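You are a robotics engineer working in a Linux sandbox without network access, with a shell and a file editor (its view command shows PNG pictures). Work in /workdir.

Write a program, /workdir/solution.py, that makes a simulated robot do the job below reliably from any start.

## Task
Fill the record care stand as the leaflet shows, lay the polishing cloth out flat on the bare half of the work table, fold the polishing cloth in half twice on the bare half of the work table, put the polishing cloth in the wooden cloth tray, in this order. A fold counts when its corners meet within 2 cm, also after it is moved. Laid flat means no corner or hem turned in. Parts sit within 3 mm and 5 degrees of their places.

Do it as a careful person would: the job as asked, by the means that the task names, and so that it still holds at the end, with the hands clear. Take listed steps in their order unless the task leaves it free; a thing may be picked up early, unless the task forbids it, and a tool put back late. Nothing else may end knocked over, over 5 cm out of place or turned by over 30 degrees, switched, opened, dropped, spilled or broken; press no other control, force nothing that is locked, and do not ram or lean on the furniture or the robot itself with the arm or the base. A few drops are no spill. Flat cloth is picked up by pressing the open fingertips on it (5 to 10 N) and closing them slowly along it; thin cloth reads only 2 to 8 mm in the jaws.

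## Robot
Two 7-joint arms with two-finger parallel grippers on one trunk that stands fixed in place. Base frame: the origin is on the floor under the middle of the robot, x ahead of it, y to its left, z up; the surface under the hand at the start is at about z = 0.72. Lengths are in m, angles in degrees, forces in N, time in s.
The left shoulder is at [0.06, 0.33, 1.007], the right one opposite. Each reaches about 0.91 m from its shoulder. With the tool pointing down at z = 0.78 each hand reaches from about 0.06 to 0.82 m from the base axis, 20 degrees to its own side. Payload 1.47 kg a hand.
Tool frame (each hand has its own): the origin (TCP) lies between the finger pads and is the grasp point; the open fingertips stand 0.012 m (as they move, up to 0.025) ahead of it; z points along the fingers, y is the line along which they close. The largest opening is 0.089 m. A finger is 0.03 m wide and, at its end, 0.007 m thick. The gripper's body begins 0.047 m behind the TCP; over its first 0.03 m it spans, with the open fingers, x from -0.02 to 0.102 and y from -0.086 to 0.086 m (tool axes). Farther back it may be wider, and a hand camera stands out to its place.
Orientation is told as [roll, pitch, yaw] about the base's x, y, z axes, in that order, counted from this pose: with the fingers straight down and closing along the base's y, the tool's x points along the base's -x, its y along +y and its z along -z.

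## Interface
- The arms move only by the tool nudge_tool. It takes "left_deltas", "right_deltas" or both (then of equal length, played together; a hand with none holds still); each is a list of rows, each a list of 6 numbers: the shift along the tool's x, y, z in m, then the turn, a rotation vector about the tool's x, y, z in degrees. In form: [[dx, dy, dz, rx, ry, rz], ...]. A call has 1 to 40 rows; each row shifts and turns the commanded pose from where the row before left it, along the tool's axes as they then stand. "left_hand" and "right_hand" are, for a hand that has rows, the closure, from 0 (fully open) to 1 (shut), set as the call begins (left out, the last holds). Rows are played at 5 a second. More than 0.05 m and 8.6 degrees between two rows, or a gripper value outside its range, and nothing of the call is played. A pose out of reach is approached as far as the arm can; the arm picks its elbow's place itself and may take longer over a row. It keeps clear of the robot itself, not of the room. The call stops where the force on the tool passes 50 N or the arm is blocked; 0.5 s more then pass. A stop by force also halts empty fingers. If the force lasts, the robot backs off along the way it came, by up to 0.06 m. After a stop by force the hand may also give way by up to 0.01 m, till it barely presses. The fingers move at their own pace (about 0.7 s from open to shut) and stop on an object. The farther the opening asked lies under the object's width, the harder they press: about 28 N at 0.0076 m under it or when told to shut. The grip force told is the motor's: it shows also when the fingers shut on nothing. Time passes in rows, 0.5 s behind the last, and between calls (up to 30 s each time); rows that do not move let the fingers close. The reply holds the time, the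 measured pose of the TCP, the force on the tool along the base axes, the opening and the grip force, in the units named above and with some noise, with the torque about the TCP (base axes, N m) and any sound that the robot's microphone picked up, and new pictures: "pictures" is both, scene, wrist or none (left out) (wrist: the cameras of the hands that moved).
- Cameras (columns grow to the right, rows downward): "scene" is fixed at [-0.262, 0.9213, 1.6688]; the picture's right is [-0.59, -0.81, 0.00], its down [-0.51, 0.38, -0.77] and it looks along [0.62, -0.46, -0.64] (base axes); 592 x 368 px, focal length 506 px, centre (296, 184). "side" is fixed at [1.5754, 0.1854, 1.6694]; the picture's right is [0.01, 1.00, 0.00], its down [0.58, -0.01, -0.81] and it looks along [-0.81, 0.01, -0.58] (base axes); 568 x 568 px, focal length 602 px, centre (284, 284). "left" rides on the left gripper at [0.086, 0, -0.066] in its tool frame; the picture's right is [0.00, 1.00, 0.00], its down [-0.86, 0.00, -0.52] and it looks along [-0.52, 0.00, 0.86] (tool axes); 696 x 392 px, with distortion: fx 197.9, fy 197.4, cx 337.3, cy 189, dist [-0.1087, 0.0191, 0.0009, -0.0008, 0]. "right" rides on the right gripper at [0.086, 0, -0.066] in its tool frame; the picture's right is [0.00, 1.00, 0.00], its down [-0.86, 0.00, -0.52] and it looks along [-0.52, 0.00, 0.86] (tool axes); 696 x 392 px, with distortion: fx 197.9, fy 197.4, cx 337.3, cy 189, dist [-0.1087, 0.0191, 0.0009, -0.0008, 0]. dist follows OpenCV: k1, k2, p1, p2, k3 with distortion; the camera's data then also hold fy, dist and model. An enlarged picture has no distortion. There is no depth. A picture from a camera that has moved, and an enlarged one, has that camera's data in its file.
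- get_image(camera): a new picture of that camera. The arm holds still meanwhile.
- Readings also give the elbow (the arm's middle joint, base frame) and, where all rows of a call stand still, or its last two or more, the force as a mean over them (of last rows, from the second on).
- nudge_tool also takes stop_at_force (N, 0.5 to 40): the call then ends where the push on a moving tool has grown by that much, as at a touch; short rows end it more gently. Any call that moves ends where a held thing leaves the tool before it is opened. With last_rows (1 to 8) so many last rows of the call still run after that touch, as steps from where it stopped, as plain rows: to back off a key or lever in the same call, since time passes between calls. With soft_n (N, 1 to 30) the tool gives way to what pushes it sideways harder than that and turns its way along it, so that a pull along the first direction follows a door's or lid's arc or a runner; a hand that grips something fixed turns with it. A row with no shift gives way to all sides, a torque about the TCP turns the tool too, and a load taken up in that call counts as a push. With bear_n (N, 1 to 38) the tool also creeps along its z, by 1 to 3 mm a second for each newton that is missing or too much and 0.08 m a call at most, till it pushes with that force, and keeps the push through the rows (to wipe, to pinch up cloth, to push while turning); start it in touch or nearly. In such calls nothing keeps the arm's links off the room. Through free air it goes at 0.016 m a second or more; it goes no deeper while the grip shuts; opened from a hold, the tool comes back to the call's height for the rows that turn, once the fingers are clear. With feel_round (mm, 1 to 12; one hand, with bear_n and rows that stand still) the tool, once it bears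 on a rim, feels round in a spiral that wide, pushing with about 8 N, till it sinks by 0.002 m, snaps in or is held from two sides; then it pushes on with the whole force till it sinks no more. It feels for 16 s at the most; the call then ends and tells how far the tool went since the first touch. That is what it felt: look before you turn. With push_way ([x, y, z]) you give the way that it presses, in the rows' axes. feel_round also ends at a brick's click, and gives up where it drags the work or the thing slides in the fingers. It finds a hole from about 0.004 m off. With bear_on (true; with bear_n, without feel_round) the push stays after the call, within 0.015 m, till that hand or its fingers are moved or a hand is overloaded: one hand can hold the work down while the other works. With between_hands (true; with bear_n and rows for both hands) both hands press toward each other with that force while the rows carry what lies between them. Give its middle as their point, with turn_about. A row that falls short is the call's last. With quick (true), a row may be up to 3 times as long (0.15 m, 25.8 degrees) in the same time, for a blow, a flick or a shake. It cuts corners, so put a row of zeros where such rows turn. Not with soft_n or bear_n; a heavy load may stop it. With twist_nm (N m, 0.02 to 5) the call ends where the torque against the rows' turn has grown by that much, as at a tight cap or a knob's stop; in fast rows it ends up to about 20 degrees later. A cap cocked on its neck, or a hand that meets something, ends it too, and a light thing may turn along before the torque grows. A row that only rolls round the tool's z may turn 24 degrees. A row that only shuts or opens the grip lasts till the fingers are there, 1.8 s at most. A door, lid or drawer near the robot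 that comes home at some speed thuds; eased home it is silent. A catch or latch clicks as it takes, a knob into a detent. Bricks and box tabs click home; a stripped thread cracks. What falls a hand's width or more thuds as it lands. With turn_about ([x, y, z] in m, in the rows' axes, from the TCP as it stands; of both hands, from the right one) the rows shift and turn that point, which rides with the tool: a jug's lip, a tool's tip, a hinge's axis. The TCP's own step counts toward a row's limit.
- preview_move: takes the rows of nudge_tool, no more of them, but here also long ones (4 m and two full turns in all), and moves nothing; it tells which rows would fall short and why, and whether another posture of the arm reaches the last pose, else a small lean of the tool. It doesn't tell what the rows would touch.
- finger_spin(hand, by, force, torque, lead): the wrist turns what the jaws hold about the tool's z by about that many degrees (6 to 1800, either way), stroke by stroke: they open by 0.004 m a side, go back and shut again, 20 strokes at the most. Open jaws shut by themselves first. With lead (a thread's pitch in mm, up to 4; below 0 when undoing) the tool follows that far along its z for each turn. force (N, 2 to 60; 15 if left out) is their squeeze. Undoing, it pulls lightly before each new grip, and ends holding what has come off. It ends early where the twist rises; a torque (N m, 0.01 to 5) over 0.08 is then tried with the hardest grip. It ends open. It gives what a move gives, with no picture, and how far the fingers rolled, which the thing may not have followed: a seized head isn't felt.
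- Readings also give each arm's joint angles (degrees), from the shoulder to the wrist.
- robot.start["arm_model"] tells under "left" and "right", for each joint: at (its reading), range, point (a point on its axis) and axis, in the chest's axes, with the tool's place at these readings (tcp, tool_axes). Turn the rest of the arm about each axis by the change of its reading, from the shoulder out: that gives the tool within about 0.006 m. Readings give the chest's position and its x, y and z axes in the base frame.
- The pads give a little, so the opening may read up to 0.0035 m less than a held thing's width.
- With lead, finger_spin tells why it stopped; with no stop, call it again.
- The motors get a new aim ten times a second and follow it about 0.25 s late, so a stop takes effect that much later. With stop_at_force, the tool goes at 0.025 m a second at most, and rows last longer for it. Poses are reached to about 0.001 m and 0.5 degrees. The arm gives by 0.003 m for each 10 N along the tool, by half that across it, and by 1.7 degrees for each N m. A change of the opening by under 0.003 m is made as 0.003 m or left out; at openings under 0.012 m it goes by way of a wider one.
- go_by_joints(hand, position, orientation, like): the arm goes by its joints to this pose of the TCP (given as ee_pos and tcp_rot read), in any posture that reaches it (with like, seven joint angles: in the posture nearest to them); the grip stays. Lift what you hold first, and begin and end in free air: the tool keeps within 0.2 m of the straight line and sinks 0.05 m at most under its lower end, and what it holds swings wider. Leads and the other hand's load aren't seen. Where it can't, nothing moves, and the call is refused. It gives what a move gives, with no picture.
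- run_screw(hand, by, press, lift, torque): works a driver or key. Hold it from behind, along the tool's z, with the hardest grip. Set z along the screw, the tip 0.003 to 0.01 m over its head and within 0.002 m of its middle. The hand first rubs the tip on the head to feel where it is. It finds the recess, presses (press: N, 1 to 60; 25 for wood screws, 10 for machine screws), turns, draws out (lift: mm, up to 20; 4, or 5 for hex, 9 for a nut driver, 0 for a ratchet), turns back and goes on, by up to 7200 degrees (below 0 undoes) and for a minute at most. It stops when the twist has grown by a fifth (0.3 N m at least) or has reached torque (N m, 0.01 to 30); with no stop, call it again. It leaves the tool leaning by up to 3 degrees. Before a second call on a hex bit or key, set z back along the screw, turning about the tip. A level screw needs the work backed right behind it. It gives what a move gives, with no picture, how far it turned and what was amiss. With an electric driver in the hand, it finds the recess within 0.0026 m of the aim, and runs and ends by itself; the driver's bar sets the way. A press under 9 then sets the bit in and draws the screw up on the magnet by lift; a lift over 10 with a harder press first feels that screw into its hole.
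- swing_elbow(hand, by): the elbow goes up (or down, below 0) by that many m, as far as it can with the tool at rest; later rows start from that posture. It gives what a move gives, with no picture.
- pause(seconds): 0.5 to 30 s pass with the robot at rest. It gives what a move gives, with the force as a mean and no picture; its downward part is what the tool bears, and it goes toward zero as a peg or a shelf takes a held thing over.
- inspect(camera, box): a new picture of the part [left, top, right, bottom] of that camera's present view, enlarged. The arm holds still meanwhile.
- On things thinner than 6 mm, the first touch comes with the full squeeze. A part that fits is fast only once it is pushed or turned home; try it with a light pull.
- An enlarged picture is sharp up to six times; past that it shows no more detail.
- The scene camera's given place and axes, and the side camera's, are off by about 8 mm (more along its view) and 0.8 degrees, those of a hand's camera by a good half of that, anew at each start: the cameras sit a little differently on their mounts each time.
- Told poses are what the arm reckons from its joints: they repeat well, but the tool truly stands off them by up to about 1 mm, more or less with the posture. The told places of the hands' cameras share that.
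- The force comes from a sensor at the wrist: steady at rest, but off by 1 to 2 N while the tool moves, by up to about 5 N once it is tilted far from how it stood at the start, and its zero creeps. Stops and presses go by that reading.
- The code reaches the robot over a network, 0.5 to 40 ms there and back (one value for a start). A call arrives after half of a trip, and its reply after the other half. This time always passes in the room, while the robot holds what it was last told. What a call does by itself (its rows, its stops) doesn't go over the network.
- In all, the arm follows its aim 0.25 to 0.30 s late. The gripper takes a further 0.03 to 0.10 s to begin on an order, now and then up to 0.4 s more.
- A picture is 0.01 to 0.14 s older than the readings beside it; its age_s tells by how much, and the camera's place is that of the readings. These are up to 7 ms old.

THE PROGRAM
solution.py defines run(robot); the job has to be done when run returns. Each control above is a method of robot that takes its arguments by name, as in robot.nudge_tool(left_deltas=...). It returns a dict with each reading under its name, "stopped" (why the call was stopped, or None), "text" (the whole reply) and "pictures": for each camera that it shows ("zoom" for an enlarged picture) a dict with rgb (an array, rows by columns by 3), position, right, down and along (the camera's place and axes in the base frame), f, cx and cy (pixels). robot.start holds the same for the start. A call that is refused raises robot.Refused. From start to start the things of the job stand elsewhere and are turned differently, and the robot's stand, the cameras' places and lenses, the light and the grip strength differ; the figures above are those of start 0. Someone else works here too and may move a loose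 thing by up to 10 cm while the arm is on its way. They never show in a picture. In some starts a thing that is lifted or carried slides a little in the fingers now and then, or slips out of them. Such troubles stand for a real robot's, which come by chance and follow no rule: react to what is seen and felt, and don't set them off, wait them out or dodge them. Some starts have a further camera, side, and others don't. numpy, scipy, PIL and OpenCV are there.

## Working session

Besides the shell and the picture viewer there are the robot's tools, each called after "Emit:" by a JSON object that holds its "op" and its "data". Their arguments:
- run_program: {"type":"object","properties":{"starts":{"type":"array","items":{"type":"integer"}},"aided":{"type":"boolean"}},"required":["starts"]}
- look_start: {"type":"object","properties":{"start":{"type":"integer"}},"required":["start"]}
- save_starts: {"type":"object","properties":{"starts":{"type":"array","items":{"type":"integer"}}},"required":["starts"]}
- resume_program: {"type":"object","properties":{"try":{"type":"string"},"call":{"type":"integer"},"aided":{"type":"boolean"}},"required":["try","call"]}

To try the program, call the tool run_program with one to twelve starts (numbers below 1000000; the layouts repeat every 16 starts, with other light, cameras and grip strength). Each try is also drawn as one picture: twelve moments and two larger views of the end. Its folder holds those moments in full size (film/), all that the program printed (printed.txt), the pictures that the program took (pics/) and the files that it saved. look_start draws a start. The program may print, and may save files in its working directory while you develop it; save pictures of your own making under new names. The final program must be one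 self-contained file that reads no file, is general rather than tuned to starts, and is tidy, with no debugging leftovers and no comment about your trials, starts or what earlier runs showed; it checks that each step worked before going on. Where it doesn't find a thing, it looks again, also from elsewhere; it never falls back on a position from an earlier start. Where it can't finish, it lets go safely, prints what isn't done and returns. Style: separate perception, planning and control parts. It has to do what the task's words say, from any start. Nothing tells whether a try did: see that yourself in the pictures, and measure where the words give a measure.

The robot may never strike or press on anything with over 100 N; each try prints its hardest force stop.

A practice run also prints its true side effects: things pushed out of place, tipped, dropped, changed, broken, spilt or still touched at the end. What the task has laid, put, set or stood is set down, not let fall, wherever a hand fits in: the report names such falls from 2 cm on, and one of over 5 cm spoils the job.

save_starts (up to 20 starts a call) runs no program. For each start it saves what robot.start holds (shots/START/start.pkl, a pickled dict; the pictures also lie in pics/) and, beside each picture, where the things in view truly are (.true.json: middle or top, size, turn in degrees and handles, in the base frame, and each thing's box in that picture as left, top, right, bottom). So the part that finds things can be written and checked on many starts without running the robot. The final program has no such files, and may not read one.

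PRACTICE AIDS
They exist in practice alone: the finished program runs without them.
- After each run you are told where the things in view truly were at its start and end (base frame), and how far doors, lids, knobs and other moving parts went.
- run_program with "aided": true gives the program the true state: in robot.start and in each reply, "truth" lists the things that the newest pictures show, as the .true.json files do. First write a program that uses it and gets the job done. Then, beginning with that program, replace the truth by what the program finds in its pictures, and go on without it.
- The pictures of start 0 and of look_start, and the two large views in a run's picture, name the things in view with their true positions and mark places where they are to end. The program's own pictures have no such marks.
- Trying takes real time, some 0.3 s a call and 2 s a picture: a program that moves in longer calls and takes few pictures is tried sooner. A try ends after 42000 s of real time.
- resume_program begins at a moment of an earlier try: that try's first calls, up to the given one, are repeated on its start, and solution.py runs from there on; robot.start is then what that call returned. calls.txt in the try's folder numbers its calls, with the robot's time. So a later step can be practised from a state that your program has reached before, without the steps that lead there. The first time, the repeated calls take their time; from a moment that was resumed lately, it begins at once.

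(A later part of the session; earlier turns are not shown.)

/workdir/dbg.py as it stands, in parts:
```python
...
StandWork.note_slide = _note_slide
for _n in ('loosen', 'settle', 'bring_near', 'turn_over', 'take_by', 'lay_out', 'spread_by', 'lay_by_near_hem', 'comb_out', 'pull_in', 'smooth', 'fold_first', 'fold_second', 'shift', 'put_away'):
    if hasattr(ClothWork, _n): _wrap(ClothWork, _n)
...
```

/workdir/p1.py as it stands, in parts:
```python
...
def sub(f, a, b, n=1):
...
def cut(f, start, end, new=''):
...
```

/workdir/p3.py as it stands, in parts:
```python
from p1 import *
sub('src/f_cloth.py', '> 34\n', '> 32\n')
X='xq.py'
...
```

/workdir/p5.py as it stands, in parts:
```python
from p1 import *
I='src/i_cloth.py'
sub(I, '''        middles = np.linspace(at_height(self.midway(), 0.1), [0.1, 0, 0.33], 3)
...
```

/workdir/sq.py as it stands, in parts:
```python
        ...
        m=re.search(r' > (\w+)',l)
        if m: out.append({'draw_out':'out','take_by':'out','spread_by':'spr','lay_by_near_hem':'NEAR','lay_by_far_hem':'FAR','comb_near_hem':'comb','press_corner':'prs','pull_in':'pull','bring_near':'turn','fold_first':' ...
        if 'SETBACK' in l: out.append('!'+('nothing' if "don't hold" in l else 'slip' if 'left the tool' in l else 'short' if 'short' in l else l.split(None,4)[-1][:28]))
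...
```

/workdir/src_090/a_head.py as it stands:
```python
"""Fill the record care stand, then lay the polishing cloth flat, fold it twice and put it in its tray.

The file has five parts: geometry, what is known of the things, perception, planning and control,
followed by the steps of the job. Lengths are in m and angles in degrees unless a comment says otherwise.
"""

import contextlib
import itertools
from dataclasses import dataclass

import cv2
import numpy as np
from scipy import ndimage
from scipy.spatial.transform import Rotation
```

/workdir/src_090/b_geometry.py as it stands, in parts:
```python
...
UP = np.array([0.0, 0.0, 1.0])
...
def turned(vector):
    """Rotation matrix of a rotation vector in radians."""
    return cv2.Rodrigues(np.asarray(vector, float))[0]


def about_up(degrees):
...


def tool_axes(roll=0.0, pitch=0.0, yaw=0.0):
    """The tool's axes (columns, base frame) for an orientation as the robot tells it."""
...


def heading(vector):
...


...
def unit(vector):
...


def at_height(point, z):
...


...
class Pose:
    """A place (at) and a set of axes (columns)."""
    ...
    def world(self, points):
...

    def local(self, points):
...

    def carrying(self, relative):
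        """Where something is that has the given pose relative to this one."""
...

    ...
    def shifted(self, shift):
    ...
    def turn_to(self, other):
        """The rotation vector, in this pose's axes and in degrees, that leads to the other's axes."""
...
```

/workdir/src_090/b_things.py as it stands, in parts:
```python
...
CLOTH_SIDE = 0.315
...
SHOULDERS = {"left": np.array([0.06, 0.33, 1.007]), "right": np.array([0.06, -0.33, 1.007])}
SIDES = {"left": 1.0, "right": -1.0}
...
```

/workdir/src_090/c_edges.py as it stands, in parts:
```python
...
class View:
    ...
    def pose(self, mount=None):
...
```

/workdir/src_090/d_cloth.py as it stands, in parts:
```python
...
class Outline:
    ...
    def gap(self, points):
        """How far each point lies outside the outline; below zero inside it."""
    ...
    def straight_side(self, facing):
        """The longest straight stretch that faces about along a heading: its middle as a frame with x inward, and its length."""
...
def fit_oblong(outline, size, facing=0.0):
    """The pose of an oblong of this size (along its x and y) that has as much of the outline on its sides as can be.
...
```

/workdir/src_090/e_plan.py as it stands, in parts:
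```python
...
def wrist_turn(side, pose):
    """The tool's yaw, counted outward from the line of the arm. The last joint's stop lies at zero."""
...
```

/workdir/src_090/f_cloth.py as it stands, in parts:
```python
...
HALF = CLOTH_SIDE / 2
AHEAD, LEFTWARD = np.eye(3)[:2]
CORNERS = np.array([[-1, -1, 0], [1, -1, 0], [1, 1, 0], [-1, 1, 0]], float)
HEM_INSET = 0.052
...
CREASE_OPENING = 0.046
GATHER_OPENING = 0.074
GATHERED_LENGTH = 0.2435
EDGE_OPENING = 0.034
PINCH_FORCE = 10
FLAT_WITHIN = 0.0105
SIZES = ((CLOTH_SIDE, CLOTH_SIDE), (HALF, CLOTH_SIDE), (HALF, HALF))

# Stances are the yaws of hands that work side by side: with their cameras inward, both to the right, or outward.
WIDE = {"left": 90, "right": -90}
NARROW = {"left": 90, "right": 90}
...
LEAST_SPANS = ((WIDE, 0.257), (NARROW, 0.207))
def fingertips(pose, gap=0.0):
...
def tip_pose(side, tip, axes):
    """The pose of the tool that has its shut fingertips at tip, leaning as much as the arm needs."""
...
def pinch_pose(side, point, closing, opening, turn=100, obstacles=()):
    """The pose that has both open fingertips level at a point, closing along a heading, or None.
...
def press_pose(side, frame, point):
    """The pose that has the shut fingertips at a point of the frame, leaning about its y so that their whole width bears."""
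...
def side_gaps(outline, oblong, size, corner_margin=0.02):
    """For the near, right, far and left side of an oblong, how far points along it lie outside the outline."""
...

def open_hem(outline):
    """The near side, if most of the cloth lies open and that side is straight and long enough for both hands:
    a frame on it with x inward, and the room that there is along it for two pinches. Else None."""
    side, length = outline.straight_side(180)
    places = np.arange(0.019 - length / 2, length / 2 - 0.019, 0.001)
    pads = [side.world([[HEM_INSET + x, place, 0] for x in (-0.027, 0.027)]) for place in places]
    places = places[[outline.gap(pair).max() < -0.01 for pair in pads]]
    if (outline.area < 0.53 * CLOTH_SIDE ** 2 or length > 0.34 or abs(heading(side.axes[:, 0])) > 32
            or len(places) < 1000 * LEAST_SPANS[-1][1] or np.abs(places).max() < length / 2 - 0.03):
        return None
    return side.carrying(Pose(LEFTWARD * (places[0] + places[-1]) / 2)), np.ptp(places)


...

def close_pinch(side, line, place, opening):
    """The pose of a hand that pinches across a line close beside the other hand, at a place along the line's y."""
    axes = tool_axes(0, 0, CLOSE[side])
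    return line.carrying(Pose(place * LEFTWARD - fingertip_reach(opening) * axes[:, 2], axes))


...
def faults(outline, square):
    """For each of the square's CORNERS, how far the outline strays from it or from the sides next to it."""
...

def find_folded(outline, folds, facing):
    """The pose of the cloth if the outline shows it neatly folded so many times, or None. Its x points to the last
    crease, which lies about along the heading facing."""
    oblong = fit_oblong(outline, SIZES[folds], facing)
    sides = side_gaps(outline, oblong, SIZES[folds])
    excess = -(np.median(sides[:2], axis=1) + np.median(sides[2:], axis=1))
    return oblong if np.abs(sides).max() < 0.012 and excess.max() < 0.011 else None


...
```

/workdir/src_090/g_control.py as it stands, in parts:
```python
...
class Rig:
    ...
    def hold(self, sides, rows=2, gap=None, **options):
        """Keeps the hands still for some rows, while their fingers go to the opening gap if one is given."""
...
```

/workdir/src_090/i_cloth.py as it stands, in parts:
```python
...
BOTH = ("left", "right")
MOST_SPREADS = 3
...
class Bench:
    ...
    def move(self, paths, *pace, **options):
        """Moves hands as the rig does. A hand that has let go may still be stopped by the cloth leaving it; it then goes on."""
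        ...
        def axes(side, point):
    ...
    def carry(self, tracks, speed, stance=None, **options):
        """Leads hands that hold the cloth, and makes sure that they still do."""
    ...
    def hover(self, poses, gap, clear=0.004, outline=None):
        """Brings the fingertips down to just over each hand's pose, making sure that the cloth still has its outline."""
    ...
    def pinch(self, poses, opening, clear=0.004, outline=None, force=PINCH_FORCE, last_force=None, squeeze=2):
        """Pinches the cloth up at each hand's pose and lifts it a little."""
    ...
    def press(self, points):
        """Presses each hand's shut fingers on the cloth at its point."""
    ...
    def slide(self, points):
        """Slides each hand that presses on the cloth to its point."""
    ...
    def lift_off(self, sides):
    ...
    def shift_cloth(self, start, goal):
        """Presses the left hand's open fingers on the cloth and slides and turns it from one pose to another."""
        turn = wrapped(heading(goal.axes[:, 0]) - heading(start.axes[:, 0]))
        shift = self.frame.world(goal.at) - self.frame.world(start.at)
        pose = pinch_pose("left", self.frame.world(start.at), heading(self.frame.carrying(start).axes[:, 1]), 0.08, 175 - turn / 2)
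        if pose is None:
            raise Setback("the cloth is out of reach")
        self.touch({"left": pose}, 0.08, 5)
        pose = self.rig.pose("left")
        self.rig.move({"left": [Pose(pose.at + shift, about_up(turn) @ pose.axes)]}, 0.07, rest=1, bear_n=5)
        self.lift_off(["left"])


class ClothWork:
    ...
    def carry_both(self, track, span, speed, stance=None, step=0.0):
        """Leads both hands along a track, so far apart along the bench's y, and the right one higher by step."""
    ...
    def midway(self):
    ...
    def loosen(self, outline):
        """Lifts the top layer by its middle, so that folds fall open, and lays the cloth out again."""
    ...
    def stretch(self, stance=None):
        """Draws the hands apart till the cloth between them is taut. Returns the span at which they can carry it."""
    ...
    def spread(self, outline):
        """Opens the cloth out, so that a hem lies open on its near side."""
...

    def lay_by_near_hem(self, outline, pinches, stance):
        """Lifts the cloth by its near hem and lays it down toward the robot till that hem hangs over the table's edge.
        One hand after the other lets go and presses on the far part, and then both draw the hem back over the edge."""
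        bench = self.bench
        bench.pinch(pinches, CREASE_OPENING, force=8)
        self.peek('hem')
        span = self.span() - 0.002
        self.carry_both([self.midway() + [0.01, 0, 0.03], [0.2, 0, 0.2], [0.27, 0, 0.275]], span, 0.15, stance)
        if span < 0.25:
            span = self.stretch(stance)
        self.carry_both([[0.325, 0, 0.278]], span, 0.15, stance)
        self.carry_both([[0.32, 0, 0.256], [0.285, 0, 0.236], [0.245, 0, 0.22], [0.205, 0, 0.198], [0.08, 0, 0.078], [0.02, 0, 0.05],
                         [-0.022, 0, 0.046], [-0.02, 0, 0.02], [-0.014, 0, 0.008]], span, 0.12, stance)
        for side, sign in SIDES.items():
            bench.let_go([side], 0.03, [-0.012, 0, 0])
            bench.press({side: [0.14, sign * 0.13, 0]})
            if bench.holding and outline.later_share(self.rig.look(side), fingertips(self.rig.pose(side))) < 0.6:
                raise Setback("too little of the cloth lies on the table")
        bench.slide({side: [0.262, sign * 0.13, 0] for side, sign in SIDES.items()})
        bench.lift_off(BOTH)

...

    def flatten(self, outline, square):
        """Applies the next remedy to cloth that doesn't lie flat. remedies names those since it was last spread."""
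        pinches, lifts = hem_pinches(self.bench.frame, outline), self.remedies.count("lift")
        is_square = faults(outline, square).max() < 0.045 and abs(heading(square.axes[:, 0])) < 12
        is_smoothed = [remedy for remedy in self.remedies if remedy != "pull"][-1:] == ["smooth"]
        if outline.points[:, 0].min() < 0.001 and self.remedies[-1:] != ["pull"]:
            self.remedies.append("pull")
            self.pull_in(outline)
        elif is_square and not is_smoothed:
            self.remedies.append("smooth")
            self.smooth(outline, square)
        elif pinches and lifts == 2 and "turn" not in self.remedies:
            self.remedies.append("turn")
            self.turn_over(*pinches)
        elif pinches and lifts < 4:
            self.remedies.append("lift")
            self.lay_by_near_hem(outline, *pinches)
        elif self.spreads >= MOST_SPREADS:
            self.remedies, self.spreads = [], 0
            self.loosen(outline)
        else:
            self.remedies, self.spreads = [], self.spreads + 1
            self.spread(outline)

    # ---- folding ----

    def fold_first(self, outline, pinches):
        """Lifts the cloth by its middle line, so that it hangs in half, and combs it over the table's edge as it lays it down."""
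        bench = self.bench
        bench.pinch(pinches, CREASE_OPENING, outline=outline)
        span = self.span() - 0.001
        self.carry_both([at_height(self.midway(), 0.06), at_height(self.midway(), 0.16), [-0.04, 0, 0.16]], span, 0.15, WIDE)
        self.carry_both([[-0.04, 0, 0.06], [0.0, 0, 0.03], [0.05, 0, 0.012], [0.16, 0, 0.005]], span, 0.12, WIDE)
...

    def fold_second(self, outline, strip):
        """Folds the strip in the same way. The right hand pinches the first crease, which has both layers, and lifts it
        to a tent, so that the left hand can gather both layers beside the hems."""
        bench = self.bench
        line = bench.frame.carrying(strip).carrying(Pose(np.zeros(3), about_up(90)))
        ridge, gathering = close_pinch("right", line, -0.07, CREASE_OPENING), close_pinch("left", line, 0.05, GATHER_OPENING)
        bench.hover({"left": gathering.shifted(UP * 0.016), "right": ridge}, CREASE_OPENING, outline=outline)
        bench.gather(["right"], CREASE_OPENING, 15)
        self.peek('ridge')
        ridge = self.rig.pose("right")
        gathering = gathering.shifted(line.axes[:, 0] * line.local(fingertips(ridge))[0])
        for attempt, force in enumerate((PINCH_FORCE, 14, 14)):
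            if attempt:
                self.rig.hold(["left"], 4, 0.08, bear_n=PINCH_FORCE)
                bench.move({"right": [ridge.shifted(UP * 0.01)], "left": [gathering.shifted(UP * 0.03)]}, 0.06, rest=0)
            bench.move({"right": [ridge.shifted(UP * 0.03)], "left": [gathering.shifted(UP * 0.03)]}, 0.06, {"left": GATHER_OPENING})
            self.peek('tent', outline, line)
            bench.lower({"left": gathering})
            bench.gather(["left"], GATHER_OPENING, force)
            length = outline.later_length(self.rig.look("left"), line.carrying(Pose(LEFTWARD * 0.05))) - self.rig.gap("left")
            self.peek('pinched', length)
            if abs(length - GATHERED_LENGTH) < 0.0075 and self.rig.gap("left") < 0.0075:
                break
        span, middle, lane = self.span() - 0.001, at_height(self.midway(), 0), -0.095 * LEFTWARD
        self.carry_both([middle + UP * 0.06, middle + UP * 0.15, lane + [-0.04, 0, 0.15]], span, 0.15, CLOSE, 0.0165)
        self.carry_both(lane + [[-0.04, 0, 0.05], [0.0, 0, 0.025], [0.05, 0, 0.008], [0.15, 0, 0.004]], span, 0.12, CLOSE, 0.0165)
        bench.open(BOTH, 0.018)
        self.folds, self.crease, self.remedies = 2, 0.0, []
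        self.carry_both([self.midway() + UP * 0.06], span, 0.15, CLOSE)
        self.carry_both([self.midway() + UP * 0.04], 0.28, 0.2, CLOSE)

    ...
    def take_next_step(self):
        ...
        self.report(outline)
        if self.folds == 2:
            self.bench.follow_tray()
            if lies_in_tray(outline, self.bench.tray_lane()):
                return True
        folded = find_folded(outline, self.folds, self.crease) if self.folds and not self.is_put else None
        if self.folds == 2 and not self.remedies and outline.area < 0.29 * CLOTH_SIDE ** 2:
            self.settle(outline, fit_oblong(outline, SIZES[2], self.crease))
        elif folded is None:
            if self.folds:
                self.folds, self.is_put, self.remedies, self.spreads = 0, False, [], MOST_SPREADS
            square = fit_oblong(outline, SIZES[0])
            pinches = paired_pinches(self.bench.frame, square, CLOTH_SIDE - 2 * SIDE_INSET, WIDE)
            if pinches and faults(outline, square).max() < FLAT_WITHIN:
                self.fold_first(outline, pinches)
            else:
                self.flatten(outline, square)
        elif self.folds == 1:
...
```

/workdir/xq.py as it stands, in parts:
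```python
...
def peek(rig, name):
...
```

View /workdir/v/a.png

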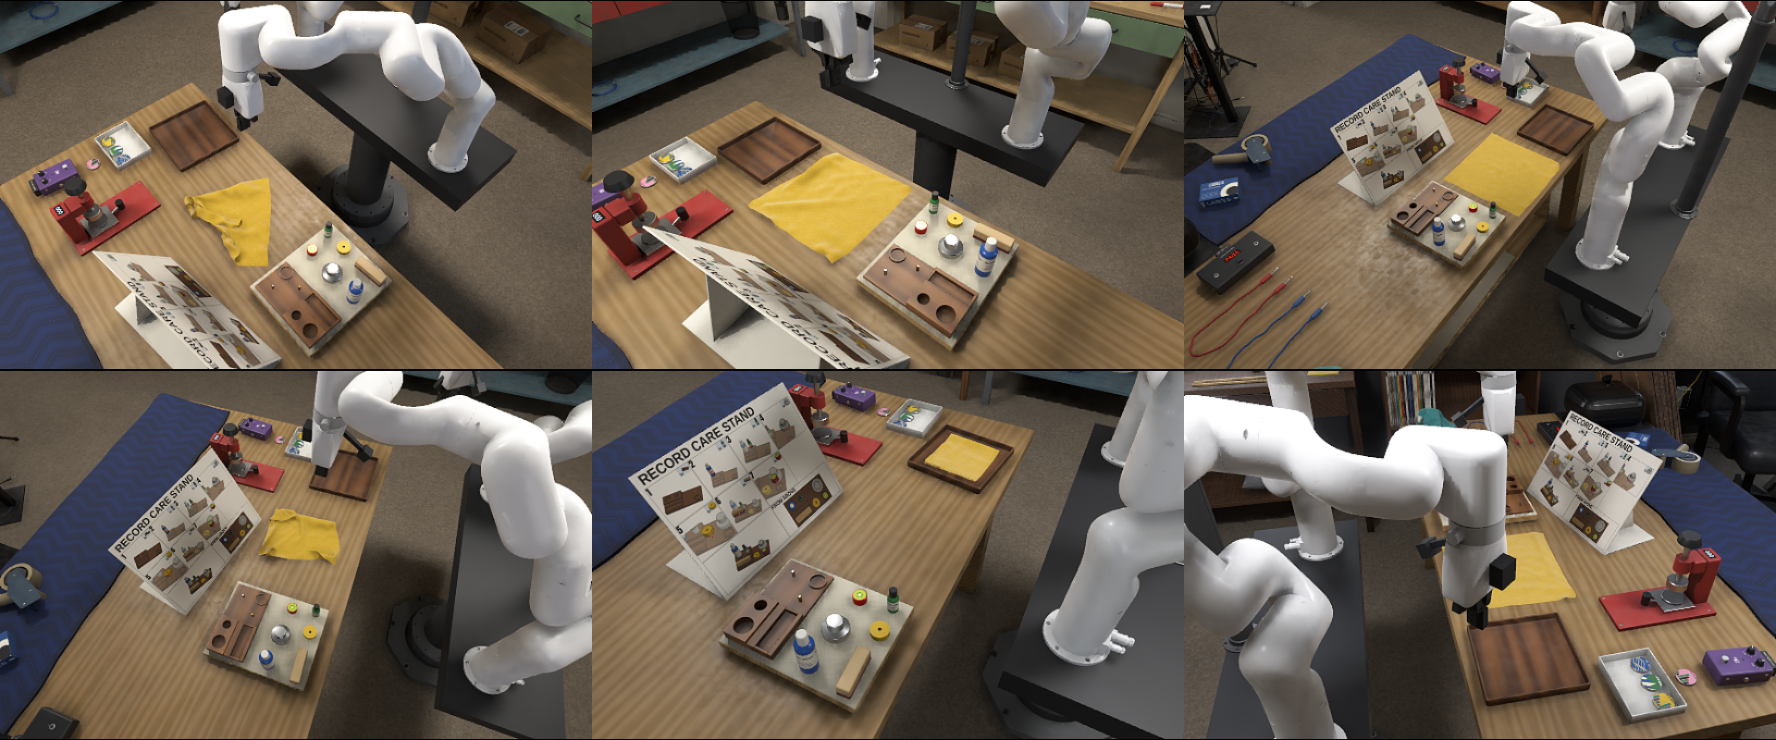

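```bash
cd /workdir
python - <<'E'
from p1 import *
f='src/f_cloth.py'
sub(f,'''GATHER_OPENING = 0.074
GATHERED_LENGTH = 0.2435
''','''GATHER_OPENING = 0.072
GATHERED_LENGTH = 0.251
''')
sub(f,'''SIZES = ((CLOTH_SIDE, CLOTH_SIDE), (HALF, CLOTH_SIDE), (HALF, HALF))
''','''SIZES = ((CLOTH_SIDE, CLOTH_SIDE), (HALF, CLOTH_SIDE), (HALF, HALF))
LAYS = ("lift", "swing", "turn")
''')
cut(f,'def open_hem','def close_pinch','''def open_hem(outline, inward=0):
    """The side that has the cloth toward the heading inward, if most of the cloth lies open and that side is straight and
    long enough for both hands: a frame on it with x inward, and the room that there is along it for two pinches. Else None."""
    side, length = outline.straight_side(inward + 180)
    places = np.arange(0.019 - length / 2, length / 2 - 0.019, 0.001)
    pads = [side.world([[HEM_INSET + x, place, 0] for x in (-0.027, 0.027)]) for place in places]
    places = places[[outline.gap(pair).max() < -0.01 for pair in pads]]
    if (outline.area < 0.53 * CLOTH_SIDE ** 2 or length > 0.34 or abs(heading(side.axes[:, 0]) - inward) > 32
            or len(places) < 1000 * LEAST_SPANS[-1][1] or np.abs(places).max() < length / 2 - 0.03):
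        return None
    return side.carrying(Pose(LEFTWARD * (places[0] + places[-1]) / 2)), np.ptp(places)


def paired_pinches(frame, line, span, stance):
    """Poses for both hands that pinch across a line so far apart, or None. line is its middle, with y along it."""
    poses = {}
    for side, sign in SIDES.items():
        place = line.carrying(Pose(sign * span / 2 * LEFTWARD))
        wish = frame.carrying(place).carrying(Pose(np.zeros(3), tool_axes(0, 0, stance[side])))
        poses[side] = pinch_pose(side, wish.at, heading(frame.axes @ line.axes[:, 0]), CREASE_OPENING, wrist_turn(side, wish))
        if not poses[side] or np.linalg.norm(wish.turn_to(poses[side])) > 45 or place.world(CORNERS * [0.03, 0.015, 0])[:, 0].min() < 0.007:
            return None
    return poses


def near_pinches(frame, outline):
    """Poses for both hands that pinch the near side by its ends, and their stance; or None."""
    found = open_hem(outline)
    if not found:
        return None
    side, room = found
    stance, least = next((choice for choice in LEAST_SPANS if choice[1] <= room), LEAST_SPANS[-1])
    poses = paired_pinches(frame, side.carrying(Pose(AHEAD * HEM_INSET)), max(room - 0.018, least), stance)
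    return poses and (poses, stance)


def side_pinches(frame, outline):
    """Poses for both hands that pinch the right side, the left hand at its near end and the right one as far along as
    it reaches; or None."""
    found = open_hem(outline, 90)
    if not found:
        return None
    side, room = found
    for less in np.arange(0.018, room - LEAST_SPANS[-1][1], 0.005):
        poses = paired_pinches(frame, side.carrying(Pose([HEM_INSET, (less - 0.018) / 2, 0])), room - less, NARROW)
        if poses and frame.local(poses["right"].at)[0] < 0.305:
            return poses
    return None


def leaning_back(side, pose, angle):
    """The pose with the wrist leaning toward its shoulder."""
    hinge = np.cross(unit(at_height(pose.at - SHOULDERS[side], 0)), UP)
    return tip_pose(side, fingertips(pose), turned(hinge * np.radians(angle)) @ pose.axes)


''')
sub(f,'def find_folded(','''def suitable_remedies(outline, square, tried):
    """Yields what may help cloth that doesn't lie flat, the most promising first, given what has been tried.
    Smoothing opens what is tucked under the near hem, wiping a corner that is turned up, and lifting the cloth by a hem
    what hangs opposite. Swinging it round and turning it over bring other faults to those places."""
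    lays = [remedy for remedy in tried if remedy in LAYS]
    lately = list(itertools.takewhile(lambda remedy: remedy not in LAYS, reversed(tried)))
    corners = faults(outline, square)
    near, right, far, left = np.percentile(side_gaps(outline, square, SIZES[0]), 70, axis=1) > 0.012
    is_square = corners.max() < 0.045 and abs(heading(square.axes[:, 0])) < 12
    is_dog_eared = is_square and not (near or right or far or left)
    if outline.points[:, 0].min() < 0.001 and tried[-1:] != ["pull"]:
        yield "pull"
    if is_square and "smooth" not in lately:
        yield "smooth"
    if is_dog_eared and "wipe" not in lately:
        yield "wipe"
    if len(lays) < (8 if outline.area > 0.8 * CLOTH_SIDE ** 2 else 4):
        if lays and lays[-1] != "turn":
            if right or left or (is_dog_eared and corners.argmax() % 2):
                yield "swing"
            if is_square or lays[-1] == "swing" or lays[-2:] == ["lift", "lift"]:
                yield "turn"
        yield from ("lift", "swing")


def find_folded(''')

f='src/i_cloth.py'
sub(f,'''        """Presses the left hand's open fingers on the cloth and slides and turns it from one pose to another."""''',
'''        """Presses the left hand's open fingers on the cloth and slides and turns it from one pose to another.
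        It leaves the table's edge first, and goes sideways last."""''')
sub(f,'''        shift = self.frame.world(goal.at) - self.frame.world(start.at)
''','''        shifts = (goal.at - start.at) * [[1, 0, 0], [1, 1, 0]] @ self.frame.axes.T
''')
sub(f,'''        self.rig.move({"left": [Pose(pose.at + shift, about_up(turn) @ pose.axes)]}, 0.07, rest=1, bear_n=5)
''','''        path = [Pose(pose.at + shift, about_up(share * turn) @ pose.axes) for shift, share in zip(shifts, (0.4, 1.0))]
        self.rig.move({"left": path}, 0.07, rest=1, bear_n=5)
''')
cut(f,'    def lay_by_near_hem','        self.carry_both([[0.325, 0, 0.278]]','''    def lift_by_near_hem(self, outline, pinches, stance):
        """Lifts the cloth by its near hem till it hangs free, and lays it down again."""
        self.bench.pinch(pinches, CREASE_OPENING, force=8)
        self.peek('hem')
        self.carry_both([self.midway() + [0.01, 0, 0.03], [0.2, 0, 0.2], [0.27, 0, 0.275]], self.span() - 0.002, 0.15, stance)
        self.lay_down(outline, stance)

    def swing_round(self, outline, pinches):
        """Lifts the cloth by its right hem, swings that round to where the near hem was, and lays the cloth down again."""
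        bench = self.bench
        bench.pinch({"left": pinches["left"]}, CREASE_OPENING, force=8)
        bench.move({"left": [leaning_back("left", self.rig.pose("left"), 25)]}, 0.1, rest=0)
        bench.pinch({"right": pinches["right"]}, CREASE_OPENING, force=8)
        self.peek('hem')
        span = self.span() - 0.002
        for turn, middle in ((60, [0.17, -0.08, 0.12]), (30, [0.18, -0.04, 0.22]), (0, [0.27, 0, 0.275])):
            bench.carry({side: [middle + sign * span / 2 * about_up(turn)[:, 1]] for side, sign in SIDES.items()},
                        0.17, {side: yaw + turn for side, yaw in NARROW.items()}, rest=0)
        self.lay_down(outline, NARROW)

    def lay_down(self, outline, stance):
        """Lays the hanging cloth down toward the robot till the hem in the hands hangs over the table's edge.
        One hand after the other lets go and presses on the far part, and then both draw the hem back over the edge."""
        bench = self.bench
        span = self.stretch(stance) if self.span() < 0.25 else self.span()
''')
cut(f,'    def flatten(','    # ---- folding ----','''    def wipe(self, square, corner):
        """Holds the cloth down with one hand, and wipes outward over one of its CORNERS with the other."""
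        bench = self.bench
        side, other = BOTH if corner[1] > 0 else BOTH[::-1]
        start, end = (press_pose(side, bench.frame, square.world(corner * place)) for place in (HALF - 0.06, HALF + 0.012))
        bench.press({other: square.world([0, -0.14 * corner[1], 0])})
        bench.hover({side: start}, 0.0)
        bench.move({side: [end.shifted(UP * 0.003)]}, 0.05, rest=0)
        bench.lift_off(BOTH)

    def flatten(self, outline, square):
        """Applies the first suitable remedy for which the hands find a hold. Failing that, it spreads the cloth anew."""
        near, side = near_pinches(self.bench.frame, outline), side_pinches(self.bench.frame, outline)
        steps = {"pull": partial(self.pull_in, outline),
                 "smooth": partial(self.smooth, outline, square),
                 "wipe": partial(self.wipe, square, CORNERS[faults(outline, square).argmax()]),
                 "lift": near and partial(self.lift_by_near_hem, outline, *near),
                 "turn": near and partial(self.turn_over, *near),
                 "swing": side and partial(self.swing_round, outline, side)}
        remedy = next(filter(steps.get, suitable_remedies(outline, square, self.remedies)), None)
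        if remedy:
            self.remedies.append(remedy)
            steps[remedy]()
        elif self.spreads >= MOST_SPREADS:
            self.remedies, self.spreads = [], 0
            self.loosen(outline)
        else:
            self.remedies, self.spreads = [], self.spreads + 1
            self.spread(outline)

''')
sub(f,'''    def fold_second(self''','''    def straighten(self, strip):
        """Draws the folded strip along by one end, which takes waves out of it."""
        self.remedies.append("straighten")
        self.bench.press({"left": strip.world(LEFTWARD * (HALF - 0.04))})
        self.bench.slide({"left": strip.world(LEFTWARD * (HALF - 0.01))})
        self.bench.lift_off(["left"])

    def fold_second(self''')
sub(f,'''        gathering = gathering.shifted(line.axes[:, 0] * line.local(fingertips(ridge))[0])
''','')
sub(f,'''                self.rig.hold(["left"], 4, 0.08, bear_n=PINCH_FORCE)
''','''                self.rig.hold(["left"], 4, 0.08, bear_n=PINCH_FORCE)
                bench.holding.remove("left")
''')
sub(f,'''            if abs(length - GATHERED_LENGTH) < 0.0075 and self.rig.gap("left") < 0.0075:
''','''            if length < GATHERED_LENGTH:
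''')
sub(f,'''        elif folded is None:
''','''        elif self.folds == 1 and folded is None and not self.remedies and abs(outline.area / CLOTH_SIDE ** 2 - 0.5) < 0.04:
            self.straighten(fit_oblong(outline, SIZES[1], self.crease))
        elif folded is None:
''')
sub('src/a_head.py','from dataclasses import dataclass\n','from dataclasses import dataclass\nfrom functools import partial\n')
sub('dbg.py',"'lay_by_near_hem',","'lift_by_near_hem', 'swing_round', 'wipe', 'straighten',")
sub('sq.py',"'lay_by_near_hem':'NEAR'","'lay_by_near_hem':'NEAR','lift_by_near_hem':'NEAR','swing_round':'SWING'")
E
cat mock.py; cat src/h_stand.py
```

```text
# dry run of the cloth moves against a kinematic mock
from oc import *
class Fake:
    def __init__(s):
        s.P={k:Pose(v.at,v.axes) for k,v in RESTING.items()}; s.g={'left':.08,'right':.08}; s.t=0; s.worst={}; s.tag=''; s.start={**s.read(),'pictures':{}}
    def read(s):
        d={'stopped':None,'time':s.t}
        for k,p in s.P.items():
            d.update({k+'_ee_pos':p.at,k+'_tcp_rot':Rotation.from_matrix(p.axes@FINGERS_DOWN).as_euler('xyz',degrees=True),k+'_finger_gap':max(s.g[k],.0025),k+'_grip_force':25,k+'_wrist_force':[0,0,20],k+'_wrist_torque':[0,0,0]})
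        return d
    def nudge_tool(s,**a):
        n=len(a.get('left_deltas') or a.get('right_deltas')); s.t+=n*.2+.5; assert 1<=n<=40
        for i in range(n):
            for k in s.P:
                if k+'_hand' in a: s.g[k]=(1-a[k+'_hand'])*WIDEST_GAP
                if k+'_deltas' in a:
                    r=np.array(a[k+'_deltas'][i]); assert np.linalg.norm(r[:3])<=.05 and np.linalg.norm(r[3:])<=8.6,(r,s.tag)
                    p=s.P[k]=s.P[k].carrying(Pose(r[:3],turned(np.radians(r[3:])))); w=s.worst.setdefault(s.tag,[0,999,0,0,9])
                    w[:4]=max(w[0],stretch(k,p)),min(w[1],wrist_turn(k,p)),max(w[2],wrist_turn(k,p)),max(w[3],np.degrees(np.arccos(-p.axes[2,2]-1e-9)))
            w[4]=min(w[4],Body(hand_shape(s.g['right']),s.P['right'].at,s.P['right'].axes).distance(s.P['left'].world(hand_shape(s.g['left']).skin(.02))).min()) if np.linalg.norm(s.P['left'].at-s.P['right'].at)<.35 else w[4]
        return s.read()
def make(edge,y):
    f=Fake(); rig=Rig(f); rig.look=lambda *a:None
    b=Bench(rig,Body(BOARD,[edge+.195,y,.72],np.eye(3))); b.frame=Pose([edge,y-.33,.72]); b.tray=Body(TRAY,b.frame.world([.13,-.36,0]),np.eye(3))
    c=ClothWork(rig,b); b.bear=lambda sides,force:rig.hold(sides,2); c.report=c.peek=c.note=lambda *a:None; return f,b,c
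Outline.disagreement=lambda *a:0
Outline.later_length=lambda *a:0
Outline.later_share=lambda *a:1
Fake.Refused=KeyError
if __name__=='__main__':
    O={k:load('082',*k) for k in [(18,178),(29,175)]}; O.update({k:load('083',*k) for k in [(13,18),(13,34),(13,50),(3,56),(3,153),(18,104),(18,123)]})
    for lay in [(.47,.48),(.47,.38),(.32,.38),(.32,.53)]:
        f,b,c=make(*lay); seq=[]
        def obs(looks=(0,),middle=BENCH_MIDDLE):
            for l in looks: b.view(l,middle)
            return O[seq.pop(0)]
        c.observe=c.observe_held=obs; sq=fit_oblong(O[18,178],SIZES[0]); print(lay)
        def go(tag,fn):
            f.tag=tag; t=f.t
            try: fn()
            except Setback as e: print('  SETBACK',e); b.withdraw()
            w=f.worst[tag]; t=f.t-t; t0=f.t; f.tag=tag+'L'; b.view(0,BENCH_MIDDLE); w2=f.worst[f.tag]
            print('  %-8s %3.0fs stretch %.3f turn %3.0f..%3.0f lean %2.0f room %3.0f | look %2.0fs room %3.0f'%(tag,t,*w[:4],w[4]*1000,f.t-t0,w2[4]*1000))
        seq[:]=[(13,18),(13,34),(13,50)]; go('spread',lambda:c.spread(O[13,18])); print(seq)
        go('loosen',lambda:c.loosen(O[3,153]))
        for k in [(3,56),(18,123),(18,104),(13,50)]:
            h=hem_pinches(b.frame,O[k])
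            if h: go('near%d'%k[1],lambda:c.lay_by_near_hem(O[k],*h))
        go('smooth',lambda:c.smooth(O[18,178],sq))
        go('over',lambda:c.turn_over(*hem_pinches(b.frame,O[18,178])))
        go('fold1',lambda:c.fold_first(O[18,178],paired_pinches(b.frame,sq,CLOTH_SIDE-2*SIDE_INSET,WIDE)))
        go('shift',lambda:c.shift(Pose([.08,0,0]),Pose([HALF+.018,-.04,0],about_up(-90))))
        go('fold2',lambda:c.fold_second(O[18,178],Pose([HALF+.018,-.04,0],about_up(-90))))
        go('settle',lambda:c.settle(O[18,178],Pose([.088,-.095,0])))
        go('shift2',lambda:c.shift(Pose([.13,-.04,0]),b.tray_lane().carrying(Pose([-(TRAY_ROOM+HALF)/2-.04,0,0]))))
        go('away',lambda:c.put_away(O[18,178],b.tray_lane().carrying(Pose([-(TRAY_ROOM+HALF)/2-.04,0,0]))))
# ======================================================================================
# The job, step 1: filling the stand
# ======================================================================================

PARKED = {"left": ([0.40, 0.33, 1.05], 45), "right": ([0.40, -0.25, 1.05], -30)}
FIRST_LOOKS = (([0.34, 0.36, 1.13], 30), ([0.36, 0.55, 1.13], 15), ([0.36, 0.15, 1.13], 60), ([0.48, 0.40, 1.16], 90))
BOARD_LOOKS = (([-0.17, -0.13, 0.35], 30), ([-0.19, 0.14, 0.35], 20), ([0.0, 0.08, 0.34], 150), ([-0.03, -0.16, 0.33], 95))
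IN_HAND_SPREAD = np.array([0.003, 0.003, 0.003, 0.05, 0.05, 0.02])


@dataclass
class Load:
    """A part in the hand: its grasp, where it came from and its pose in the tool's frame. as_seen is that
    pose as a picture alone told it when the part was taken, and merit the evidence for it."""
    part: Part
    grasp: Grasp
    origin: Pose
    in_hand: Pose
    as_seen: Pose
    merit: float

    def tool_for(self, place):
        """The pose of the tool that has the part at a place."""
        return place.carrying(self.in_hand.inverse())


class StandWork:
    """Finds the board, the stand and the parts, and puts the parts in their places with the left hand."""

    side = "left"

    def __init__(self, rig):
        self.rig = rig
        self.board = self.stand = self.load = None
        self.loose = {}
        self.seated = set()

    # ---- what is where ----

    def other_parts(self, but=None):
        places = {**self.loose, **{part: self.seat(part) for part in self.seated}}
        return [body for part, body in places.items() if part is not but]

    def things(self, but=None):
        return [self.stand, *self.other_parts(but)]

    def obstacles(self, but=None):
        return [Body(LEAFLET, self.stand.at, self.stand.axes), *self.things(but)]

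    def seat(self, part):
        return Body(part.shape, self.stand.world([*part.seat, STAND_FLOOR]), self.stand.axes)

    def note(self, part, body):
        """Notes that a part was seen as body, or that its place isn't known (None)."""
        self.loose.pop(part, None)
        self.seated.discard(part)
        if body is None:
            return
        seat = self.seat(part)
        if apart(body.at, seat.at) < 0.003 and (part.is_round or abs(wrapped(body.yaw - seat.yaw, 180)) < 4):
            self.seated.add(part)
        else:
            self.loose[part] = body

    def floor_under(self, point):
        """The height of what is under a point: the stand's plate, the board or the table."""
        for body, level in ((self.stand, BOARD_Z + STAND_FLOOR), (self.board, BOARD_Z)):
            if body.distance(at_height(point, body.at[2] + 0.003)[None])[0] < 0:
                return level
        return TABLE_Z

    # ---- looking ----

    def look_at_board(self, offset, turn, half=0.16):
        """A view of the board from a camera place given in the board's frame."""
        middle, eye = at_height(self.board.at, BOARD_Z), self.board.world(offset)
        self.travel(look_pose(self.side, eye, middle, yaw_for(self.side, eye, turn)), WIDEST_GAP)
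        return self.rig.look(self.side, np.vstack([around(middle, half), around(self.board.world([0.085, 0.03, 0.11]), 0.06)]))

    def find_stand(self):
        """Finds the board, the stand and the parts, and with them how the hand's camera sits."""
        camera, enough = self.rig.cameras[self.side], 0.6 - 0.035 * len(self.seated)
        mount = camera.mount
        self.stand, self.loose, self.seated = None, {}, set()
        for eye, turn in FIRST_LOOKS:
            eye = np.array(eye)
            self.travel(look_pose(self.side, eye, np.array([0.6, eye[1], BOARD_Z]), yaw_for(self.side, eye, turn)), WIDEST_GAP)
            self.board = find_board(self.rig.look(self.side))
            if self.board is None:
                continue
            view = self.rig.look(self.side, around(at_height(self.board.at, BOARD_Z), 0.16))
            balance_colours(view, self.board)
            if sight_stand(view, self.board, 0.75 * enough) is None:
                continue
            views = [self.look_at_board(*look) for look in BOARD_LOOKS]
            found = settle_stand(views, self.board, enough)
            if found:
                self.board, self.stand = found
                self.search(PARTS, views)
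                return
            camera.mount = mount
        raise Unfinished("the record care stand wasn't found")

    def follow_stand(self, views):
        """Brings the stand's place up to date, with a new search if the views don't show it near the old one."""
        stand = locate(views, [self.stand], 0.004, self.other_parts(), 0.4)
        if stand is None:
            self.find_stand()
        else:
            self.stand = stand
        return stand is not None

    def search(self, parts, views):
        """Searches the views for some parts: in their places first, and then all round the board."""
        for part in parts:
            self.note(part, locate(views, [self.seat(part)], 0.002, self.things(part), 0.45))
        for part in parts:
            turns = [0] if part.is_round else range(-90, 90, 6)
            for level in (BOARD_Z, BOARD_Z + STAND_FLOOR, TABLE_Z):
                if part not in self.seated and part not in self.loose:
                    guesses = [Body(part.shape, at_height(self.board.at, level), about_up(self.stand.yaw + turn)) for turn in turns]
                    self.note(part, locate(views, guesses, 0.26, self.things(), 0.5, possible=lambda body: self.floor_under(body.at) == level))

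    def find_part(self, part):
        """Looks for a part from one side after another."""
        views = []
        for look in (*BOARD_LOOKS[::-1], ([-0.22, 0.0, 0.42], 25)):
            views.append(self.look_at_board(*look, half=0.22))
            if len(views) >= 2 and self.follow_stand(views[-2:]):
                self.search([part], views[-2:])
            if part in self.seated or part in self.loose:
                return
        raise Setback(f"the {part.name} isn't to be seen")

    def close_view(self, body):
        return self.rig.look(self.side, np.vstack([body.skin(0.02), body.skin(0.02) * 1.25 - body.middle * 0.25, around(body.at, 0.04)]))

    def recheck(self, part, body, reach):
        """Notes the part where a close look shows it near body, or else forgets it. Returns what was seen."""
        seen = locate([self.close_view(body)], [body], reach, self.things(part), 0.38)
        self.note(part, seen)
        return seen

    def seen_in_hand(self, view, body, others):
        """The held body's pose in the tool's frame as the view alone tells it, and the evidence for that."""
        body = fit(body, view, others, IN_HAND_SPREAD, (0.005, 0.004, 0.003, 0.002, 0.0015, 0.001, 0.001))
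        return self.rig.pose(self.side).relative(body), evidence(view, body, others)

    # ---- moving ----

    def travel(self, goal, gap=None):
        """Goes to goal over all that stands about; a load is carried low and slowly."""
        skin = hand_shape(max(self.rig.gap(self.side), gap or 0)).skin(0.015)
        obstacles = [TABLE]
        if self.stand is not None:
            obstacles += [self.board, *self.things(self.load and self.load.part)]
        if self.load:
            skin = np.vstack([skin, self.load.in_hand.world(self.load.part.shape.skin(0.008))])
        path = route(self.side, self.rig.pose(self.side), goal, skin, obstacles, 0.010 if self.load else 0.025)
        stopped = self.rig.move({self.side: path}, 0.12 if self.load else 0.2, None if gap is None else {self.side: gap})
        if stopped:
            raise Setback(stopped)

    def rise(self, height):
        self.rig.move({self.side: [self.rig.pose(self.side).shifted(UP * height)]}, 0.08)

    def is_holding(self):
        return self.load is not None and self.rig.gap(self.side) > 0.006 + max(self.load.grasp.width - 0.012, 0)

    # ---- handling a part ----

    def pick(self, part):
        """Takes a part, having made sure from close by that it is still there."""
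        for _ in range(3):
            body = self.loose[part]
            grasp = plan_grasp(self.side, part, body, self.seat(part), self.obstacles(part))
            if grasp is None:
                raise Setback(f"there is no room to take the {part.name}")
            rise = part.shape.height - grasp.pose.at[2] + 0.045
            self.travel(body.carrying(grasp.pose).shifted(UP * rise), grasp.opening)
            seen = self.recheck(part, body, 0.016)
            if seen is None:
                raise Setback(f"the {part.name} isn't where it was")
            if part in self.seated:
                raise Setback(f"the {part.name} sits in its place already")
            if apart(seen.at, body.at) < 0.005:
                break
        else:
            raise Setback(f"the {part.name} doesn't stay where it is seen")
        origin = Pose(seen.at, body.axes if part.is_round else seen.axes)
        goal = origin.carrying(grasp.pose)
        if self.rig.move({self.side: [goal.shifted(UP * (rise - 0.012)), goal]}, 0.05, stop_at_force=4):
            raise Setback(f"the fingers met something on the way to the {part.name}")
        self.rig.hold([self.side], 4, grasp.width - 0.012)
        if not -0.005 < self.rig.gap(self.side) - grasp.width < 0.003:
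            raise Setback(f"the {part.name} isn't between the fingers")
        view, others = self.close_view(seen), self.things(part)
        held = seen.put(origin)
        held = fit(held, view, others, LEVEL_SPREAD * [1, 1, 1, 1, 1, not part.is_round])
        in_hand = self.rig.pose(self.side).relative(held)
        self.load = Load(part, grasp, origin, in_hand, *self.seen_in_hand(view, held, others))
        self.note(part, None)

    def note_slide(self, view):
        """Brings the load's pose in the hand up to date if the view clearly shows that it has slid."""
        load, others = self.load, self.things()
        expected = self.seat(load.part).put(self.rig.pose(self.side).carrying(load.as_seen))
        unmoved = evidence(view, expected, others)
        seen, merit = self.seen_in_hand(view, expected, others)
        if unmoved < 0.6 * load.merit and merit > max(0.75 * load.merit, unmoved + 0.2):
            load.in_hand = seen.carrying(load.as_seen.relative(load.in_hand))
            load.as_seen = seen

    def aim(self):
        """Looks at the held part and at its place. Returns the tool's pose that has the part seated."""
        part = self.load.part
        held = self.seat(part).put(self.rig.pose(self.side).carrying(self.load.in_hand))
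        view = self.rig.look(self.side, np.vstack([held.skin(0.02), around(self.seat(part).at, 0.06)]))
        if not self.is_holding():
            raise Setback(f"the {part.name} has slipped out")
        self.note_slide(view)
        others = [held, *self.other_parts()]
        stand = fit(self.stand, view, others, searches=(0.003, 0.002, 0.0015, 0.001))
        if evidence(view, stand, others) < 0.35:
            raise Setback("the stand isn't where it was")
        self.stand = stand
        return self.load.tool_for(self.seat(part))

    def insert(self, goal):
        """Lowers the load into its place, feeling for it if it lands on the rim. Returns whether it is home."""
        def is_home():
            return self.rig.pose(self.side).at[2] < goal.at[2] + 0.0025

        above = goal.shifted(UP * (self.load.part.depth + 0.004))
        self.rig.move({self.side: [above]}, 0.04, rest=1)
        self.rig.settle(self.side, above)
        self.rig.move({self.side: [goal.shifted(UP * -0.003)]}, 0.012, rest=0, stop_at_force=3)
        if not is_home() and self.is_holding():
            down = [float(way) for way in -UP @ self.rig.pose(self.side).axes]
            self.rig.hold([self.side], 4, bear_n=6, feel_round=3, push_way=down)
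        return is_home()

    def let_go(self):
        load, self.load = self.load, None
        self.rig.hold([self.side], 3, max(load.grasp.release, self.rig.gap(self.side) + 0.006))
        self.rise(load.part.shape.height - load.grasp.pose.at[2] + 0.045)

    def put_in(self, part):
        self.pick(part)
        for _ in range(3):
            self.travel(self.load.tool_for(self.seat(part)).shifted(UP * (part.depth + 0.014)))
            if self.insert(self.aim()):
                self.let_go()
                self.recheck(part, self.seat(part), 0.002)
                return
        raise Setback(f"the {part.name} doesn't go into its place")

    def back_off(self):
        """After a setback: sets down what is held where it came from, and lifts the hand clear."""
        if self.is_holding():
            goal = self.load.tool_for(self.load.origin)
            try:
                self.travel(goal.shifted(UP * 0.02))
            except Setback:
                pass
        if self.is_holding():
            self.rig.move({self.side: [self.rig.pose(self.side).shifted(UP * -0.06)]}, 0.025, rest=0, stop_at_force=3)
            self.let_go()
        elif self.rig.pose(self.side).at[2] < 0.9:
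            self.rig.hold([self.side], 2, min(self.rig.gap(self.side) + 0.006, WIDEST_GAP))
            self.rise(0.06)
        self.load = None

    def fill(self):
        """Puts the parts in, in the leaflet's order, and checks at the end that they all sit."""
        self.find_stand()
        for _ in range(3):
            for part in PARTS:
                self.see_to(part)
            views = [self.look_at_board(*look) for look in BOARD_LOOKS[::3]]
            if self.follow_stand(views):
                self.search(PARTS, views)
            if len(self.seated) == len(PARTS):
                return
        raise Unfinished("not all parts stay in their places in the stand")

    def see_to(self, part):
        trouble = f"the {part.name} doesn't sit in its place"
        for _ in range(7):
            try:
                if part not in self.seated and part not in self.loose:
                    self.find_part(part)
                if part in self.seated:
                    return
                self.put_in(part)
            except Setback as setback:
                trouble = str(setback)
                self.back_off()
                self.note(part, None)
        raise Unfinished(trouble)
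```

```bash
cd /workdir && for s in 19 29; do grep -E "bench|done real" runs/082_start$s/log.txt | cut -c1-100; done; ls -l --time-style=full-iso runs/082_start19/v*.pkl | awk '{print $7,$9}' | cut -c1-8,19- | awk 'NR%6==1' | head -20; grep -n "bench" -B3 runs/082_start19/log.txt | cut -c1-80 | head
```

```text
168.5   bench [469.8 127.6 720. ] -0.12 w 0.465
    ClothWork(rig, bench).finish()
1138.6 done real 9665
191.6   bench [319.4  44.6 720. ] -0.15 w 0.432
    ClothWork(rig, bench).finish()
1018.1 done real 8371
11:49:46 runs/082_start19/v004.pkl
11:50:59 runs/082_start19/v015.pkl
11:53:00 runs/082_start19/v035.pkl
11:54:32 runs/082_start19/v054.pkl
11:55:48 runs/082_start19/v071.pkl
11:57:19 runs/082_start19/v091.pkl
12:00:28 runs/082_start19/v120.pkl
12:11:10 runs/082_start19/v160.pkl
12:35:37 runs/082_start19/v226.pkl
12:46:15 runs/082_start19/v264.pkl
12:55:43 runs/082_start19/v316.pkl
13:12:03 runs/082_start19/v370.pkl
13:21:19 runs/082_start19/v409.pkl
13:39:34 runs/082_start19/v466.pkl
13:55:14 runs/082_start19/v517.pkl
14:16:48 runs/082_start19/v573.pkl
133-164.1   search ['bottle:seated', 'vial:seated', 'weight:seated', 'adaptor:se
134-168.5 #94 nudge 16 {'left_hand': 1.0} l [ 612.4  149.4 1063. ] [-0.2  7.4  0
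135-168.5 #95 look left
136:168.5   bench [469.8 127.6 720. ] -0.12 w 0.465
--
737-    try: _run(robot)
738-         ~~~~^^^^^^^
739-  File "solution.py", line 1981, in run
740:    ClothWork(rig, bench).finish()
```

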